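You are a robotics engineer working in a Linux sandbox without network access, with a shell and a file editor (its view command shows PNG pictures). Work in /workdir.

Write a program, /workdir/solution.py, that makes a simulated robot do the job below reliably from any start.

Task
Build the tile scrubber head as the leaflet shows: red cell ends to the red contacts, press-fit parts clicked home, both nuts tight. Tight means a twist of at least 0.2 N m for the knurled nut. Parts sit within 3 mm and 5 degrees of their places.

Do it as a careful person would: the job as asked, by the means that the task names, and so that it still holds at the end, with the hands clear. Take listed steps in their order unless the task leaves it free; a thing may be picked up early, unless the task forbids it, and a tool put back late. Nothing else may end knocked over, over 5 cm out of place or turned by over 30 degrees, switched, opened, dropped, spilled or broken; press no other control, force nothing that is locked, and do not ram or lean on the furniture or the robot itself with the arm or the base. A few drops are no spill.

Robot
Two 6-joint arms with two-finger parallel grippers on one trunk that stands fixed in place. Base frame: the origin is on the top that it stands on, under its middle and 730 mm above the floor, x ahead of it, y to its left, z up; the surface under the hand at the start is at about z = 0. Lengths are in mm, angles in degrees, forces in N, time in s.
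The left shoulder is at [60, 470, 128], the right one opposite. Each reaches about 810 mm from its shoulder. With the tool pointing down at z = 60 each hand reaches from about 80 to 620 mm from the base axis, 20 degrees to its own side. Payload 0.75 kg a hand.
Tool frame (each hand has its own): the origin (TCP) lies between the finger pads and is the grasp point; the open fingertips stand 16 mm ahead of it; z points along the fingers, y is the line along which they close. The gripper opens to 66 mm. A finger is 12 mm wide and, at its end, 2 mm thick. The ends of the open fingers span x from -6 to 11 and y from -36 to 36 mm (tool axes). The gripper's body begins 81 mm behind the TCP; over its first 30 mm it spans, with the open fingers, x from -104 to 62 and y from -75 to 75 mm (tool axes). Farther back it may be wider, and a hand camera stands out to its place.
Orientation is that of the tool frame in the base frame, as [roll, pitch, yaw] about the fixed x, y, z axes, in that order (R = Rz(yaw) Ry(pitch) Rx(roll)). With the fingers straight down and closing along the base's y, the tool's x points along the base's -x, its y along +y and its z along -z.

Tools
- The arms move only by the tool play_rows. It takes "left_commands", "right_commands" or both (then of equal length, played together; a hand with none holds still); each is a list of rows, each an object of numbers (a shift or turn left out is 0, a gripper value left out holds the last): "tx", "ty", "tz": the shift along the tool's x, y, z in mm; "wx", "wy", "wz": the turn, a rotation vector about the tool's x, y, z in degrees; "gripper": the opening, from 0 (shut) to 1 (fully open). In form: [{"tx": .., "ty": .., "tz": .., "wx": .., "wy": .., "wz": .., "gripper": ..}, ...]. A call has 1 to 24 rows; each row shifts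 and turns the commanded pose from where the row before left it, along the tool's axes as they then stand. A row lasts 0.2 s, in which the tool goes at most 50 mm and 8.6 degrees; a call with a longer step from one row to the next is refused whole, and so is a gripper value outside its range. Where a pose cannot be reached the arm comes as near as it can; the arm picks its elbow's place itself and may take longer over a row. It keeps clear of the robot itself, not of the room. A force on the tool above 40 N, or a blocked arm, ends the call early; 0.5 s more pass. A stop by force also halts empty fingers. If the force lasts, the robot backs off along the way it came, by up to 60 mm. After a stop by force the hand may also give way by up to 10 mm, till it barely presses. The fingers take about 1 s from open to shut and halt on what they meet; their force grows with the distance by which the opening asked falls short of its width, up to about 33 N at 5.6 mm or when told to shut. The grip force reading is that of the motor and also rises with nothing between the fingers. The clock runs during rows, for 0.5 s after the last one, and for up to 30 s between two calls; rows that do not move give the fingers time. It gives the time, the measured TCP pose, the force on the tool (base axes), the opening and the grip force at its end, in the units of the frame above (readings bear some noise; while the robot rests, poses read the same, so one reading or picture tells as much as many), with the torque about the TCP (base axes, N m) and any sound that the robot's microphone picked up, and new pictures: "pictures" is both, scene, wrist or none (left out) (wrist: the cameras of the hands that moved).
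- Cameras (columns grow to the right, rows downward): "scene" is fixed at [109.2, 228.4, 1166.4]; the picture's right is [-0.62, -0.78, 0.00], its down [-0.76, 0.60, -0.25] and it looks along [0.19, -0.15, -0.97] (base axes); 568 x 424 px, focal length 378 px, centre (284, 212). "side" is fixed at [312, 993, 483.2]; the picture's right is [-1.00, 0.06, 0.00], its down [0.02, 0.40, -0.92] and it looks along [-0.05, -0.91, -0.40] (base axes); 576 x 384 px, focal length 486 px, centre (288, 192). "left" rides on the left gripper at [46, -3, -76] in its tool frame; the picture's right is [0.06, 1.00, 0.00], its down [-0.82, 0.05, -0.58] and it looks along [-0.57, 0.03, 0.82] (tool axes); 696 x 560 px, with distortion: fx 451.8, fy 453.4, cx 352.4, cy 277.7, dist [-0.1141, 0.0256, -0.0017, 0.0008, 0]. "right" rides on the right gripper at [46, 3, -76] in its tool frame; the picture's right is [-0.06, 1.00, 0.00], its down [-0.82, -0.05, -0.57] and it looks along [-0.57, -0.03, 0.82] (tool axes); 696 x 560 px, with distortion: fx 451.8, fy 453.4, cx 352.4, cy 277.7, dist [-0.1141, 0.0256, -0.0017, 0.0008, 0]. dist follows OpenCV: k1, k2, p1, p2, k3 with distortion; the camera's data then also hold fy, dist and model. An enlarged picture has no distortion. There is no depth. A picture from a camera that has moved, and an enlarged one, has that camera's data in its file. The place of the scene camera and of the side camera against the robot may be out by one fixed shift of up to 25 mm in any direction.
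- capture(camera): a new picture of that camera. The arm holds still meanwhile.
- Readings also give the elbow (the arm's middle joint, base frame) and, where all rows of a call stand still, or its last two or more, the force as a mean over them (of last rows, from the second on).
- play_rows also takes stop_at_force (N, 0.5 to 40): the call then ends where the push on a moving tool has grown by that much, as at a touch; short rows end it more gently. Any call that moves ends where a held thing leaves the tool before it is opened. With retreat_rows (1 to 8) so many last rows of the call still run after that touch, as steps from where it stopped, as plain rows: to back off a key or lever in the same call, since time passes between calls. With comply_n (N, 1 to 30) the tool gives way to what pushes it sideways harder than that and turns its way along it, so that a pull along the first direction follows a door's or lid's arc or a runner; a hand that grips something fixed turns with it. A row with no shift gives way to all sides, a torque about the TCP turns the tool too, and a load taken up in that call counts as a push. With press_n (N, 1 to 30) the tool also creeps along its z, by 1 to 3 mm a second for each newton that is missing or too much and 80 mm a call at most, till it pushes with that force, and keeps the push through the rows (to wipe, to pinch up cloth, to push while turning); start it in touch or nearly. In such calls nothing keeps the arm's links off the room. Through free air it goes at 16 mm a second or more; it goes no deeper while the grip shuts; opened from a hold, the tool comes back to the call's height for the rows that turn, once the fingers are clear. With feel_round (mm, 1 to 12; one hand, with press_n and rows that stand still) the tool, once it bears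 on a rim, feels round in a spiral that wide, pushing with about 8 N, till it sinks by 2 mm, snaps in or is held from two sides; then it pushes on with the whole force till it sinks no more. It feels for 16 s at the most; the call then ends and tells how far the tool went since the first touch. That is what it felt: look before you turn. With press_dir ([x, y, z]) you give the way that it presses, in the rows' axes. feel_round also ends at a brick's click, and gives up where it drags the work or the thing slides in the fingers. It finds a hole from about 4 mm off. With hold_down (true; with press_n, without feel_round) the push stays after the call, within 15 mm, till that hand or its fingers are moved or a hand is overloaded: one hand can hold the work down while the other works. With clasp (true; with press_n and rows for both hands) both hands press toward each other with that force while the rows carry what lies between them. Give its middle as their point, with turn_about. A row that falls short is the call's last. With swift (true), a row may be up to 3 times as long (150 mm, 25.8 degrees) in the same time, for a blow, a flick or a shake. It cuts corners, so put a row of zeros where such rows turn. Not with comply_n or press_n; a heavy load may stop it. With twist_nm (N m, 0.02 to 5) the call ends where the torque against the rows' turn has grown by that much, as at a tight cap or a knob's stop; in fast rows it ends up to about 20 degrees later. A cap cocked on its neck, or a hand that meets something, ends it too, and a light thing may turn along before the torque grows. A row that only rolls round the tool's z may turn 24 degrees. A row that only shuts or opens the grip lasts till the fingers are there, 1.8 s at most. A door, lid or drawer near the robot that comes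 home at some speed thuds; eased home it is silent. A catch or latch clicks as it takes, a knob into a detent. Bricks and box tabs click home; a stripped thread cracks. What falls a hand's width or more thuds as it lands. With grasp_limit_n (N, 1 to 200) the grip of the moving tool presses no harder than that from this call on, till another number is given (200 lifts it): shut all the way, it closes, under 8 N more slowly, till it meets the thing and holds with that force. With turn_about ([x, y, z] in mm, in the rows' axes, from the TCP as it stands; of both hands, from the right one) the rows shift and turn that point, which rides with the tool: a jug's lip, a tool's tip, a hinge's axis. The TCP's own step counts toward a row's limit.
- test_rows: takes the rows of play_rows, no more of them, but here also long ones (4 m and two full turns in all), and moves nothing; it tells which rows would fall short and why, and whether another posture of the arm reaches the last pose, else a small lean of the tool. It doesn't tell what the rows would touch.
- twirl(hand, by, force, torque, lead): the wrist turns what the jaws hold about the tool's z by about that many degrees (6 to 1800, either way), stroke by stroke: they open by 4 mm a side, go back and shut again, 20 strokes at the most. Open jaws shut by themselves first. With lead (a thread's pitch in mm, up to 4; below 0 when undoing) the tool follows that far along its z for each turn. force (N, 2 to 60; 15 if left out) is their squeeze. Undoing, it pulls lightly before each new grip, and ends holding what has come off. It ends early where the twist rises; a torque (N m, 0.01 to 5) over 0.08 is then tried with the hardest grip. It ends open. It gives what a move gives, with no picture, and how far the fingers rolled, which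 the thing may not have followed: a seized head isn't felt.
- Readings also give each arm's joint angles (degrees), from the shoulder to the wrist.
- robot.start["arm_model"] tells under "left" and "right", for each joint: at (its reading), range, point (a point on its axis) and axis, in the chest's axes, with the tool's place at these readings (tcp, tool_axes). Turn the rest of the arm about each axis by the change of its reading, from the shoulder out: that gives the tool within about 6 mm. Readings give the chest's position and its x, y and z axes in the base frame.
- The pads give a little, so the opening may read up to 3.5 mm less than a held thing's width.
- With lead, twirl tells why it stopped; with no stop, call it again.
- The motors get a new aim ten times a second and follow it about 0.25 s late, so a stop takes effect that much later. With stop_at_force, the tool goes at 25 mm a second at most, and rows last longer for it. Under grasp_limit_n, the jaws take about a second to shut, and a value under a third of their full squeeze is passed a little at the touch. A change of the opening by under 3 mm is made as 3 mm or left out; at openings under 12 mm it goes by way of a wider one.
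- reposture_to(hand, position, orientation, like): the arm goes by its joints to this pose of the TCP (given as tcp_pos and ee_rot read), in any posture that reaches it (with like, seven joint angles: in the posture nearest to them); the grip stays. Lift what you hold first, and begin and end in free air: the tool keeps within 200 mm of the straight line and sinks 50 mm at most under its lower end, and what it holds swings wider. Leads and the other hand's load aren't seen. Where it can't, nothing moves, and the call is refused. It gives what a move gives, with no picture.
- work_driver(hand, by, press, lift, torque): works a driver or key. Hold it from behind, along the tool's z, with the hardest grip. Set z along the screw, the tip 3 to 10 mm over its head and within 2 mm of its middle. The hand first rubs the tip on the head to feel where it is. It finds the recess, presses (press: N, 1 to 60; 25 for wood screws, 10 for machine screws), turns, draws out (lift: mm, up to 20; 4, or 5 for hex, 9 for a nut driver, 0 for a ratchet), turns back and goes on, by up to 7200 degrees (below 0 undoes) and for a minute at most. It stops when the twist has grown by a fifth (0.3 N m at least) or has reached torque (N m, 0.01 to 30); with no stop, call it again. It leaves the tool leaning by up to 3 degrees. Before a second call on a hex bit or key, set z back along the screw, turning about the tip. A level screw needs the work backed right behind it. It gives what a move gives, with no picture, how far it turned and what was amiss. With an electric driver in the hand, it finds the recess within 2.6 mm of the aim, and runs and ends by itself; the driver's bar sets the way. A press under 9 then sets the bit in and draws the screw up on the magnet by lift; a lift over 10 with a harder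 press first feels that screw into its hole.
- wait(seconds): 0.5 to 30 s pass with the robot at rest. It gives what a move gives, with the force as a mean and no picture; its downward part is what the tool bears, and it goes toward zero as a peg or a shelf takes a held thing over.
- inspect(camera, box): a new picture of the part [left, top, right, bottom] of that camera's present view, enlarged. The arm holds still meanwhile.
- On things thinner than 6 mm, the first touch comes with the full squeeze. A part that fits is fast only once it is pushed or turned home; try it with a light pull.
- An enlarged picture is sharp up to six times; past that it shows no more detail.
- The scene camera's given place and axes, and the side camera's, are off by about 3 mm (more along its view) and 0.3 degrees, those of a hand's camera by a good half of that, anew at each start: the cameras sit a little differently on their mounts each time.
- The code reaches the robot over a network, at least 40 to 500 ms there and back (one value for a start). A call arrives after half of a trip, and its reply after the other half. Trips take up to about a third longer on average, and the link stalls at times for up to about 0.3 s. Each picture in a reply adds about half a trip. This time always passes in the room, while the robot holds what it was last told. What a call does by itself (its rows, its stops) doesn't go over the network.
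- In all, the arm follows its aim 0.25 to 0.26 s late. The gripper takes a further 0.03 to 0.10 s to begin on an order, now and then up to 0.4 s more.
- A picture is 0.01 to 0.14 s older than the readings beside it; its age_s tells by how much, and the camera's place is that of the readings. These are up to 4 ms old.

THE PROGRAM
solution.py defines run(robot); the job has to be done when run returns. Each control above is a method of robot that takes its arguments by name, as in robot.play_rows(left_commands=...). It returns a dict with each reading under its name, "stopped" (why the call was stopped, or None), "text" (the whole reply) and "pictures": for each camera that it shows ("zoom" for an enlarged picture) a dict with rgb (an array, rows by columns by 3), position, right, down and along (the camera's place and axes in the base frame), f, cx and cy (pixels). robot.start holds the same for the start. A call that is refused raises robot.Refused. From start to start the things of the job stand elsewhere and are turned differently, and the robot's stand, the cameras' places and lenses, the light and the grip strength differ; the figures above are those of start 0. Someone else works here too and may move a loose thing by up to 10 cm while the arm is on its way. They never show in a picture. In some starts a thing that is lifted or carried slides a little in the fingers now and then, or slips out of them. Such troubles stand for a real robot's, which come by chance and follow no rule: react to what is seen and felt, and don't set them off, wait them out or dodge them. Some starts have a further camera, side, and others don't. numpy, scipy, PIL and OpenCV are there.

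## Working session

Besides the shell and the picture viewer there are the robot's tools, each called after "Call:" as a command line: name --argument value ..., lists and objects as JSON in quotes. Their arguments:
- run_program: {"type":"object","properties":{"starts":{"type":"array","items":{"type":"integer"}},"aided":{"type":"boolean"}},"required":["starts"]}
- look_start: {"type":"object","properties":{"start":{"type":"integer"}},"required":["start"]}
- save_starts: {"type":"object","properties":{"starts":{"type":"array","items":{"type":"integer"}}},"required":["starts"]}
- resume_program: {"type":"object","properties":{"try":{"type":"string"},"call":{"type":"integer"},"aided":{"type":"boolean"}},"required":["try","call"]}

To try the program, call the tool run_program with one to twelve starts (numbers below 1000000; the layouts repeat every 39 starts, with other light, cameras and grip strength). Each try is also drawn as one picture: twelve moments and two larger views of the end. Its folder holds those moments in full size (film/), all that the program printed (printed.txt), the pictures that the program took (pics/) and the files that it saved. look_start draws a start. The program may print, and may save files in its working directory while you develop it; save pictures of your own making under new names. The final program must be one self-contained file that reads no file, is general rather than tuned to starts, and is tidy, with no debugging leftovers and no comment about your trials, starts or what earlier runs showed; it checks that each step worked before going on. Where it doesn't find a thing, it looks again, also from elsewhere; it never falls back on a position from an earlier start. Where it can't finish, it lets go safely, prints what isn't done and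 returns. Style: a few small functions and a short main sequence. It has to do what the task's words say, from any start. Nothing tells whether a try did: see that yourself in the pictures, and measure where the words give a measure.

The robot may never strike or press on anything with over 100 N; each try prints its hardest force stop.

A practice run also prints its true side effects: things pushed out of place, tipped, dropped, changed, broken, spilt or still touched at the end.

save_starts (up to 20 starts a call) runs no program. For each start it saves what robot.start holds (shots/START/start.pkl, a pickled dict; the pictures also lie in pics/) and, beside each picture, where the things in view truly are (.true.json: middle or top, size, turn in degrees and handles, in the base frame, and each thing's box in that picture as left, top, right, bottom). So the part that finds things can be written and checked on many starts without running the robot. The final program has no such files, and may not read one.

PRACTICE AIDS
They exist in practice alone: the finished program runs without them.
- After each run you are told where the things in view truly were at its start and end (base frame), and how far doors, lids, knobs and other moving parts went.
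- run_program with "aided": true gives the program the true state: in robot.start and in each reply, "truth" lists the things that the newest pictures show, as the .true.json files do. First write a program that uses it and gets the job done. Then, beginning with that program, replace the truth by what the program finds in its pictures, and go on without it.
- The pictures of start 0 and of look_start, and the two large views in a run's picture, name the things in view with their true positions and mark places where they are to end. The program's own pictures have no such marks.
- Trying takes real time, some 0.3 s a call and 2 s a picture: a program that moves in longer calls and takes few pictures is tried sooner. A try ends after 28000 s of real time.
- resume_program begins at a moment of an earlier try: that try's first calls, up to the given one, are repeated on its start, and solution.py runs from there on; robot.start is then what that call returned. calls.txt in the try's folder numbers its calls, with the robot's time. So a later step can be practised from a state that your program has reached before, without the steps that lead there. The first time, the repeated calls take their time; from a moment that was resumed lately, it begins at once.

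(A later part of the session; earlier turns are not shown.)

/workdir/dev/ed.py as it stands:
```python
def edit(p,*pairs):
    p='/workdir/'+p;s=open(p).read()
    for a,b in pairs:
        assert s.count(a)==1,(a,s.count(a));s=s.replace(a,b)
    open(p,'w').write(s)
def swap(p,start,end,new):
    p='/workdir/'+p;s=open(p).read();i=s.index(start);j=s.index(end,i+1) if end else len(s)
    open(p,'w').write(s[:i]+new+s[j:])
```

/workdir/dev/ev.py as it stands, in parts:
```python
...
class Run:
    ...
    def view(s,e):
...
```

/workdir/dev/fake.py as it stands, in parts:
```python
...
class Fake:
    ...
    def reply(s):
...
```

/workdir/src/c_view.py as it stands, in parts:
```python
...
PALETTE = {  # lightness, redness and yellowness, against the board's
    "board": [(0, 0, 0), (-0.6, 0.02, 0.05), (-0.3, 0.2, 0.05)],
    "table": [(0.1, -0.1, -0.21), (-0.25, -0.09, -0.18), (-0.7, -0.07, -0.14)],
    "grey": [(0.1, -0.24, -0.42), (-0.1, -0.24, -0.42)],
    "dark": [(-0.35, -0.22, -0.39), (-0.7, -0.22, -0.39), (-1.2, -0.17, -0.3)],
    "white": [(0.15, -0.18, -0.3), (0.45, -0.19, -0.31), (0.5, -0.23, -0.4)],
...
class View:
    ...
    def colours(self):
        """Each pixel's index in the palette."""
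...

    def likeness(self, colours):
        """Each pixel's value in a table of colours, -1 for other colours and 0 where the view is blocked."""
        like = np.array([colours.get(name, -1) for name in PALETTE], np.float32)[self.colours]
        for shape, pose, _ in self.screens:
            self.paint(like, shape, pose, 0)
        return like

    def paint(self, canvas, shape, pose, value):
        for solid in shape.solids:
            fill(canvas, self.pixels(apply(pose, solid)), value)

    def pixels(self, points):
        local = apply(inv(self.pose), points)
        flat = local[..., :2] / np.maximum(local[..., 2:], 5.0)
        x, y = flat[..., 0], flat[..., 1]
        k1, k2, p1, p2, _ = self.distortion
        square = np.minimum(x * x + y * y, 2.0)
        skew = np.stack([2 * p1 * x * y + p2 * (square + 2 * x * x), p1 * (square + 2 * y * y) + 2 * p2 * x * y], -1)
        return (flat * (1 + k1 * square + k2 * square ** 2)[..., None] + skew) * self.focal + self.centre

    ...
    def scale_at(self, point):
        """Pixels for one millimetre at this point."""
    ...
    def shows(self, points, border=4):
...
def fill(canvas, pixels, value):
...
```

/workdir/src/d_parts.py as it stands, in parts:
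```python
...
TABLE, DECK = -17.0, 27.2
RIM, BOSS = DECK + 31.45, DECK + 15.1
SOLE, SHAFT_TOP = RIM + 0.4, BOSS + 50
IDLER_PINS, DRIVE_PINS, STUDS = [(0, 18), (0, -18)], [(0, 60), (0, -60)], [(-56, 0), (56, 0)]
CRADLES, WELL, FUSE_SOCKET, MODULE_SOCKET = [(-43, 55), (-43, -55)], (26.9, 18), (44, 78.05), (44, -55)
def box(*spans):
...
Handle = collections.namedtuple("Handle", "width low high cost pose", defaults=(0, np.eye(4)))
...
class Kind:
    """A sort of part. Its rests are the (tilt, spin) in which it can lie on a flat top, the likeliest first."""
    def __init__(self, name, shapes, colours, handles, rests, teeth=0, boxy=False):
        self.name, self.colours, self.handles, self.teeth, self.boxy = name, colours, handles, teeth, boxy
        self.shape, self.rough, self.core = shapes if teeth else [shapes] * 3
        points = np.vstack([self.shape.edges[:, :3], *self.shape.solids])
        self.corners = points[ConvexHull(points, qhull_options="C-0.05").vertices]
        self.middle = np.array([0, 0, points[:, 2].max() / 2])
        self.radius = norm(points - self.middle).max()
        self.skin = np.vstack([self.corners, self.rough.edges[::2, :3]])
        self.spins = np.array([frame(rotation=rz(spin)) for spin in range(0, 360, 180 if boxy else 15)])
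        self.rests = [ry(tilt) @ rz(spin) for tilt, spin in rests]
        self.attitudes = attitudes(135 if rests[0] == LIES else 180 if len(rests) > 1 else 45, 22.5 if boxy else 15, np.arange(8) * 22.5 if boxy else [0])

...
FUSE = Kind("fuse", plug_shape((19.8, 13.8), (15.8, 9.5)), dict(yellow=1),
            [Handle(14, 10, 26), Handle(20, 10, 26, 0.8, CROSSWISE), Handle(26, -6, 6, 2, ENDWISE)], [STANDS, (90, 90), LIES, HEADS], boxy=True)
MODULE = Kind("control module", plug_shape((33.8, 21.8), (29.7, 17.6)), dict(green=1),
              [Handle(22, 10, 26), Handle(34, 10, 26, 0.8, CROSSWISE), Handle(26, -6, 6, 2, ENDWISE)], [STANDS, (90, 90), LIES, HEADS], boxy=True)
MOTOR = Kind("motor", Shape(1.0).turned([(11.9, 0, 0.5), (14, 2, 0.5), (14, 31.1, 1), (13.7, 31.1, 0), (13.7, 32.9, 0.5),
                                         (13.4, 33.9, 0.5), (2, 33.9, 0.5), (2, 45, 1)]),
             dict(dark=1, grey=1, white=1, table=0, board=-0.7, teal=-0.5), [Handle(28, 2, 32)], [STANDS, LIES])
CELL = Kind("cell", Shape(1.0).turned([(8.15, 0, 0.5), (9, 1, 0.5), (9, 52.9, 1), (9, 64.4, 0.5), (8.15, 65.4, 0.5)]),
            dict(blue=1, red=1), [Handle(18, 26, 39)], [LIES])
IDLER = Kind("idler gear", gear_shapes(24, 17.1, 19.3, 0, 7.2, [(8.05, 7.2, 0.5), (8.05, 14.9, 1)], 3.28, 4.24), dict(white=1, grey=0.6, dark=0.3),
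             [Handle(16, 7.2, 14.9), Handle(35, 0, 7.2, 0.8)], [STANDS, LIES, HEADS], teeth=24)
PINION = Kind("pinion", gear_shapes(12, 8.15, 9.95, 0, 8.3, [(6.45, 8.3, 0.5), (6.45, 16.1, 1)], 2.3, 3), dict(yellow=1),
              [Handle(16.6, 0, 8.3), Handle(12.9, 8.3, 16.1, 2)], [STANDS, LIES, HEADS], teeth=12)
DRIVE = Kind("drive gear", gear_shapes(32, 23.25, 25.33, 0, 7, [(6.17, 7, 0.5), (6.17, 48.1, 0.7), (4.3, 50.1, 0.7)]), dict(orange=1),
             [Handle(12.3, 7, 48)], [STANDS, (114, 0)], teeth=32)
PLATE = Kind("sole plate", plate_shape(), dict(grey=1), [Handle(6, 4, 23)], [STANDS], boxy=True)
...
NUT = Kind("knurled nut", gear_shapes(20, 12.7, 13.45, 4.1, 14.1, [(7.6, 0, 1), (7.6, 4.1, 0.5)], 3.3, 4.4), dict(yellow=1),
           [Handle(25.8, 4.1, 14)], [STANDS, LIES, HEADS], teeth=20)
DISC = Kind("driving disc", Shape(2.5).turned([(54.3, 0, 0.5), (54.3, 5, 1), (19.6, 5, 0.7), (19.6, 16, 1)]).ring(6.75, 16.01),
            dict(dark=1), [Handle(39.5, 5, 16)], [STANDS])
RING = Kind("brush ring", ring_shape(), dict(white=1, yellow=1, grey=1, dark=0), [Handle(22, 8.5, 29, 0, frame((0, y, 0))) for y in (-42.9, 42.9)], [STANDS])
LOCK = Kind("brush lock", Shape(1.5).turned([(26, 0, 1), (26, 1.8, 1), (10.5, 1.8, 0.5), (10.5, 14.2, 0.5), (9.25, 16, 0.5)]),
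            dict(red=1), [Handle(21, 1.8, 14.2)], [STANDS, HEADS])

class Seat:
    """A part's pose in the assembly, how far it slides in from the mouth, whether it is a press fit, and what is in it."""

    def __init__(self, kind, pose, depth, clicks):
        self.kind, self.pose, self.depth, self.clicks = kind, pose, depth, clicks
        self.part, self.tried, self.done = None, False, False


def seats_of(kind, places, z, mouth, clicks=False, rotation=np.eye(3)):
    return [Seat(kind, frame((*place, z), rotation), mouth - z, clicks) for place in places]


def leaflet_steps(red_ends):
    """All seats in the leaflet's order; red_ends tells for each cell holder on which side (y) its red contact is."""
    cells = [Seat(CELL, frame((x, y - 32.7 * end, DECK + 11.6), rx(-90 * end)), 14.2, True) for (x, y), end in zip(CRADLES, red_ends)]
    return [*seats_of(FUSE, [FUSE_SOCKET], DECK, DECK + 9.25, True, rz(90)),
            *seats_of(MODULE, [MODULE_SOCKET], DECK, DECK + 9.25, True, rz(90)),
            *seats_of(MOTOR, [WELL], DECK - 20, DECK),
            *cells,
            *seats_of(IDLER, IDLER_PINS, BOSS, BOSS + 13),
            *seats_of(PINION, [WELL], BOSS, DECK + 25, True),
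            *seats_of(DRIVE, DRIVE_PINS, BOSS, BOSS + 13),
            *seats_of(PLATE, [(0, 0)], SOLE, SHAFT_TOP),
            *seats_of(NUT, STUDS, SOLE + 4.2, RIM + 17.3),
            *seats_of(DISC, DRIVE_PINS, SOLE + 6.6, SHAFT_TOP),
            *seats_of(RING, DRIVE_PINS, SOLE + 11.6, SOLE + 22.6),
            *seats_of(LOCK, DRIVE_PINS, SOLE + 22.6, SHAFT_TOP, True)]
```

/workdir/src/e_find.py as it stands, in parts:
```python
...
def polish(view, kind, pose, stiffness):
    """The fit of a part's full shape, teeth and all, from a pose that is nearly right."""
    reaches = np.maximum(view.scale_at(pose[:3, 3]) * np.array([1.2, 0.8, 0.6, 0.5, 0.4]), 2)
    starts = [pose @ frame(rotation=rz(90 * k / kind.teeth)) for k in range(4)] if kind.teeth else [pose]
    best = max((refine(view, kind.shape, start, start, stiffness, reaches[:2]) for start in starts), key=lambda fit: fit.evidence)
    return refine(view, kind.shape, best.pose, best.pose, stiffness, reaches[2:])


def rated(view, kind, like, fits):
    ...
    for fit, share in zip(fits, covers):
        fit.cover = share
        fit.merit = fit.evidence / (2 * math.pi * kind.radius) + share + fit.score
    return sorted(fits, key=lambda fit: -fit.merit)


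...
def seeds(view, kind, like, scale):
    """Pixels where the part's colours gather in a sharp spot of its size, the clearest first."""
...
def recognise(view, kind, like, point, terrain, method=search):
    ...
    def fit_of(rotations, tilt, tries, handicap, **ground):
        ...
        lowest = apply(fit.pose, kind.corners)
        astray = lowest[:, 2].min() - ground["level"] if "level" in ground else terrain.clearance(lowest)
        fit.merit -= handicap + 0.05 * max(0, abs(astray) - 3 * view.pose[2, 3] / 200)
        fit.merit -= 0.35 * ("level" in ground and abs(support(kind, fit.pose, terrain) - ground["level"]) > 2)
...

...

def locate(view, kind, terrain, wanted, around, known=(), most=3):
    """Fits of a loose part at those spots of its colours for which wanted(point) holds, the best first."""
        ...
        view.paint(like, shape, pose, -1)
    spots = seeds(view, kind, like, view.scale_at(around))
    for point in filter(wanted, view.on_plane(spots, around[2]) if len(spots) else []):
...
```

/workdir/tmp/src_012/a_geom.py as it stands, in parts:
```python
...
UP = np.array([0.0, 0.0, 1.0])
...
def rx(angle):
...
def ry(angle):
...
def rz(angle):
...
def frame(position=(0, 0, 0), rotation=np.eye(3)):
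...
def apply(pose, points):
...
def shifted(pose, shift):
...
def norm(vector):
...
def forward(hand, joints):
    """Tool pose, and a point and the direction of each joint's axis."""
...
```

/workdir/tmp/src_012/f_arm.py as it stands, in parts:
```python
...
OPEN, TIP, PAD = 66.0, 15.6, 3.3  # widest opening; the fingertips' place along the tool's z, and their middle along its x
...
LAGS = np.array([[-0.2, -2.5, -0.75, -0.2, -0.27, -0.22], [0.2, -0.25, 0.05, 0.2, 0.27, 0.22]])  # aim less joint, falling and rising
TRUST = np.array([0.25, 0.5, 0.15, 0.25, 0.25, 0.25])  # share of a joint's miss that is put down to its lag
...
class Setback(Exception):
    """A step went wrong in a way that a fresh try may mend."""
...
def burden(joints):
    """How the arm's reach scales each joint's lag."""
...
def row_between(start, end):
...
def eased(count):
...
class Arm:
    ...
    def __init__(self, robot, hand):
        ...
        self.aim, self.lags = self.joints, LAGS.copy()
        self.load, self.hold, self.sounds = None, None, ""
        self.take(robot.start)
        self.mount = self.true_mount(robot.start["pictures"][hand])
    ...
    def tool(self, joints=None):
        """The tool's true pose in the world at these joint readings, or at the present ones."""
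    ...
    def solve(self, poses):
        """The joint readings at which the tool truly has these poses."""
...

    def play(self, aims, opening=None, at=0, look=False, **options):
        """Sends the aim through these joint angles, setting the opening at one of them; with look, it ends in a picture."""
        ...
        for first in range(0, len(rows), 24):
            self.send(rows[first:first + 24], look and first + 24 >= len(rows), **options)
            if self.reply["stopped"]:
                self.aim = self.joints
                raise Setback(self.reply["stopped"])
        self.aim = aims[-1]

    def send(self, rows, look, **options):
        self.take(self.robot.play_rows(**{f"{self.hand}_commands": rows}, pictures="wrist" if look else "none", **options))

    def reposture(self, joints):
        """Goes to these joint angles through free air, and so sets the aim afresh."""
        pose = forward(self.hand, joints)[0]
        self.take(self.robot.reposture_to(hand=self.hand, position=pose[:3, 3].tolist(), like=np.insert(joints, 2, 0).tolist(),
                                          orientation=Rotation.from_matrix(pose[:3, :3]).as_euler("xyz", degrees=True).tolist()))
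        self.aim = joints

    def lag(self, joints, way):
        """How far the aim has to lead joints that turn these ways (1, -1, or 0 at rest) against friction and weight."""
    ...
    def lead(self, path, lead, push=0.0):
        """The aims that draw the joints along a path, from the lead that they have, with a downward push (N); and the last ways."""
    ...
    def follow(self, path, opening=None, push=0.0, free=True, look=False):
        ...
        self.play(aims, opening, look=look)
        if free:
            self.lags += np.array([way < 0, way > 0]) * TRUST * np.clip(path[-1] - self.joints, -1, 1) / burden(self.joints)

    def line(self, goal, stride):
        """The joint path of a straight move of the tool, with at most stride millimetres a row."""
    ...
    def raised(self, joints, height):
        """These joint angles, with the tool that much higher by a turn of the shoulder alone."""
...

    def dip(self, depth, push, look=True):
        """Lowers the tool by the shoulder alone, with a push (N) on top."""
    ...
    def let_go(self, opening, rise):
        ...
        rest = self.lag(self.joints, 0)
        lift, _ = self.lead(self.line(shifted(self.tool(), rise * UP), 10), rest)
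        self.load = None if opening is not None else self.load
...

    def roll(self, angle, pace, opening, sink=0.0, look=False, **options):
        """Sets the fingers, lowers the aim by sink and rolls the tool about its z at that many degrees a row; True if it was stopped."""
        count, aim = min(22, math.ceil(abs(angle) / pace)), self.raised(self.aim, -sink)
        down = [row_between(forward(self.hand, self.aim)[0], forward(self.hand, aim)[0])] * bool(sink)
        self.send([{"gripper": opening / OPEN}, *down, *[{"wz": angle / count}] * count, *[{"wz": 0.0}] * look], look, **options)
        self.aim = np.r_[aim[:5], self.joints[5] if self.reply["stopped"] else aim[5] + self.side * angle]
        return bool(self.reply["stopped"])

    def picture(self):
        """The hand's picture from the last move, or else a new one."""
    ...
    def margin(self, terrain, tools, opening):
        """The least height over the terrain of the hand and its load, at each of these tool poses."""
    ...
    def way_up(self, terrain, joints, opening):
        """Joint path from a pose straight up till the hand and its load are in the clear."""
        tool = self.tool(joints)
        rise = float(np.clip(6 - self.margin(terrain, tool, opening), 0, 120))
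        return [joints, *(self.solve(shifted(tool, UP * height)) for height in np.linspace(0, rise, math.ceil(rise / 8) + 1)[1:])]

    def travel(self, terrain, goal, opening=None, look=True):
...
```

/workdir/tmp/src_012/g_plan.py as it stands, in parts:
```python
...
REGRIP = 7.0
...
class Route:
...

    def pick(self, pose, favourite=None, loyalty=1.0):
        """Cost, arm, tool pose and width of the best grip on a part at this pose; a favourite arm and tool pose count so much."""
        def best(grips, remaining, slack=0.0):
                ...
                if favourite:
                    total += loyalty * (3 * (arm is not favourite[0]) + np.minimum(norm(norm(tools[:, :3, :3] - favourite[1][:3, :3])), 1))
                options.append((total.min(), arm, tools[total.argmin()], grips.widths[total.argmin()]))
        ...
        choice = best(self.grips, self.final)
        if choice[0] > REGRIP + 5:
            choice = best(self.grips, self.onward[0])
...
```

```bash
cd /workdir && python3 - <<'E'
exec(open('/workdir/dev/ed.py').read())
# ---- view
swap('src/c_view.py','    def likeness(self, colours):','    def pixels(self, points):','''    def likeness(self, colours):
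        """Each pixel's value in a table of colours, -1 for other colours and 0 where the view is blocked."""
        return np.array([colours.get(name, -1) for name in PALETTE], np.float32)[self.colours] * ~self.covered(self.screens)

    def covered(self, pieces):
        """The pixels that these placed shapes take up."""
        mask = np.zeros(self.rgb.shape[:2], np.uint8)
        for shape, pose, *_ in pieces:
            for solid in shape.solids:
                fill(mask, self.pixels(apply(pose, solid)), 1)
        return mask > 0

    def colour_at(self, points, name):
        """How many more of these points are seen in this colour than in others."""
        x, y = self.pixels(points[self.shows(points)]).round().astype(int).T
        return np.where(self.colours[y, x] == list(PALETTE).index(name), 1, -1).sum()

''')
# ---- parts
edit('src/d_parts.py',
('''        self.rests = [ry(tilt)''','''        self.flip = frame((handles[0].low + handles[0].high) * UP, rx(180))
        self.rests = [ry(tilt)'''),
('Handle(18, 26, 39)','Handle(18, 26.2, 39.2)'),
('''SOLE, SHAFT_TOP = RIM + 0.4, BOSS + 50
''','''SOLE, SHAFT_TOP, THREAD = RIM + 0.4, BOSS + 50, 7.2
'''))
swap('src/d_parts.py','class Seat:',None,'''class Seat:
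    """A part's pose in the assembly, how far it slides in from the mouth, the play there, and whether it clicks home."""

    def __init__(self, kind, pose, depth, play=1.2, clicks=False):
        self.kind, self.pose, self.depth, self.play, self.clicks = kind, pose, depth, play, clicks
        self.part, self.tried = None, False


def seats_of(kind, places, z, mouth, rotation=np.eye(3), **fit):
    return [Seat(kind, frame((*place, z), rotation), mouth - z, **fit) for place in places]


def leaflet_steps(red_ends):
    """All seats in the leaflet's order; red_ends tells for each cell holder on which side (y) its red contact is."""
    cells = [Seat(CELL, frame((x, y - 32.7 * end, DECK + 11.6), rx(-90 * end)), 14.2, clicks=True) for (x, y), end in zip(CRADLES, red_ends)]
    return [*seats_of(FUSE, [FUSE_SOCKET], DECK, DECK + 9.25, rz(90), clicks=True),
            *seats_of(MODULE, [MODULE_SOCKET], DECK, DECK + 9.25, rz(90), clicks=True),
            *seats_of(MOTOR, [WELL], DECK - 20, DECK),
            *cells,
            *seats_of(IDLER, IDLER_PINS, BOSS, BOSS + 13),
            *seats_of(PINION, [WELL], BOSS, DECK + 25, play=0.8, clicks=True),
            *seats_of(DRIVE, DRIVE_PINS, BOSS, BOSS + 13),
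            *seats_of(PLATE, [(0, 0)], SOLE, SHAFT_TOP, play=1.8),
            *seats_of(NUT, STUDS, SOLE + 4.2 + THREAD, RIM + 17.3),
            *seats_of(DISC, DRIVE_PINS, SOLE + 6.6, SHAFT_TOP),
            *seats_of(RING, DRIVE_PINS, SOLE + 11.6, SOLE + 22.6, play=0.9),
            *seats_of(LOCK, DRIVE_PINS, SOLE + 22.6, SHAFT_TOP, clicks=True)]
''')
# ---- find
edit('src/e_find.py',
('''        fit.cover = share
''',''),
('''    reaches = np.maximum(view.scale_at(pose[:3, 3]) * np.array([1.2, 0.8, 0.6, 0.5, 0.4]), 2)
''','''    if kind is CELL:
        pose = max(pose, pose @ kind.flip, key=lambda way: view.colour_at(apply(way, RED_END), "red"))
    reaches = np.maximum(view.scale_at(pose[:3, 3]) * np.array([1.2, 0.8, 0.6, 0.5, 0.4]), 2)
'''),
('''max(0, abs(astray) - 3 * view.pose[2, 3] / 200)''','''max(0, abs(astray) - 4 - 0.01 * view.pose[2, 3])'''))
swap('src/e_find.py','def locate(','    spots = seeds(','''def locate(view, kind, terrain, wanted, around, ignored, most=3):
    """Fits of a loose part at those spots of its colours, outside the ignored pixels, for which wanted(point) holds; the best first."""
    like, fits = np.where(ignored, np.float32(-1), view.likeness(kind.colours)), []
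''')
edit('src/d_parts.py',('''IDLER = Kind(''','''RED_END = np.array(box((-3, 0, 3), (-3, 0, 3), (56, 59, 62)))
IDLER = Kind('''))
# ---- arm
edit('src/f_arm.py',
('''        self.load, self.hold, self.sounds = None, None, ""
''','''        self.load = self.hold = self.source = None
        self.astray, self.sounds = True, ""
'''),
('''            self.send(rows[first:first + 24], look and first + 24 >= len(rows), **options)
            if self.reply["stopped"]:
                self.aim = self.joints
                raise Setback(self.reply["stopped"])
''','''            self.send(rows[first:first + 24], look and first + 24 >= len(rows))
'''),
('at=0, look=False, **options):','at=0, look=False):'),
('''pictures="wrist" if look else "none", **options))
''','''pictures="wrist" if look else "none", **options))
        stop = self.reply["stopped"] or ""
        if stop:
            self.aim, self.astray = self.joints, True
        if self.load and (self.width < 2.5 or "left the tool" in stop):
            self.load, stop = None, "the part slipped out of the fingers"
        if stop and "torque grew" not in stop:
            raise Setback(stop)
'''),
('''    def send(self, rows, look, **options):
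''','''    def send(self, rows, look, **options):
        """Plays rows. After a stop the aim is known only roughly, and the arm counts as astray."""
'''),
('''        self.aim = joints

    def lag(''','''        self.aim, self.astray = joints, False

    def lag('''),
('''        if free:
            self.lags += np.array([way < 0, way > 0]) * TRUST * np.clip(path[-1] - self.joints, -1, 1) / burden(self.joints)
''','''        if free and not self.astray:
            miss = np.array([way < 0, way > 0]) * TRUST * np.clip(path[-1] - self.joints, -1, 1) / burden(self.joints)
            self.lags = LAGS + np.clip(0.96 * (self.lags - LAGS) + miss, -0.7, 0.7)
'''),
('''    def dip(self''','''    def rising(self, joints, height):
        """The joint path of a lift: straight up, or by the shoulder alone where the arm would stretch too far."""
        heights = height * eased(max(2, math.ceil(height / 6)))
        path = self.solve(np.array([shifted(self.tool(joints), rise * UP) for rise in heights]))
        return path if path[-1, 2] > 32 else self.raised(joints, heights)

    def dip(self'''),
('self.lead(self.line(shifted(self.tool(), rise * UP), 10), rest)','self.lead(self.rising(self.joints, rise), rest)'),
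('''        tool = self.tool(joints)
        rise = float(np.clip(6 - self.margin(terrain, tool, opening), 0, 120))
        return [joints, *(self.solve(shifted(tool, UP * height)) for height in np.linspace(0, rise, math.ceil(rise / 8) + 1)[1:])]
''','''        rise = min(6 - float(self.margin(terrain, self.tool(joints), opening)), 120)
        return [joints, *self.rising(joints, rise)] if rise > 0 else [joints]
'''))
swap('src/f_arm.py','    def roll(self','    def picture(self','''    def roll(self, angle, pace, opening, sink=0.0, look=False, **options):
        """Sets the fingers, lowers the aim by sink and rolls the tool about its z at that many degrees a row; True if the twist stopped it."""
        count, aim = math.ceil(abs(angle) / pace), self.raised(self.aim, -sink)
        down = [row_between(forward(self.hand, self.aim)[0], forward(self.hand, aim)[0])] * bool(sink)
        self.aim = np.r_[aim[:5], aim[5] + self.side * angle]
        self.send([{"gripper": opening / OPEN}, *down, *[{"wz": angle / count}] * count, *[{"wz": 0.0}] * look], look, **options)
        return bool(self.reply["stopped"])

''')
edit('src/g_plan.py',
('favourite=None, loyalty=1.0):','favourite=None, loyalty=3.0):'),
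('a favourite arm and tool pose count so much."""','of a favourite (arm, tool pose), the arm counts so much."""'),
('total += loyalty * (3 * (arm is not favourite[0]) + np.minimum(norm(norm(tools[:, :3, :3] - favourite[1][:3, :3])), 1))',
 'total += loyalty * (arm is not favourite[0]) + np.minimum(norm(norm(tools[:, :3, :3] - favourite[1][:3, :3])), 1)'),
('''        if choice[0] > REGRIP + 5:''','''        if choice[0] > REGRIP + 5:'''))
E
```

```text
(no output)
```

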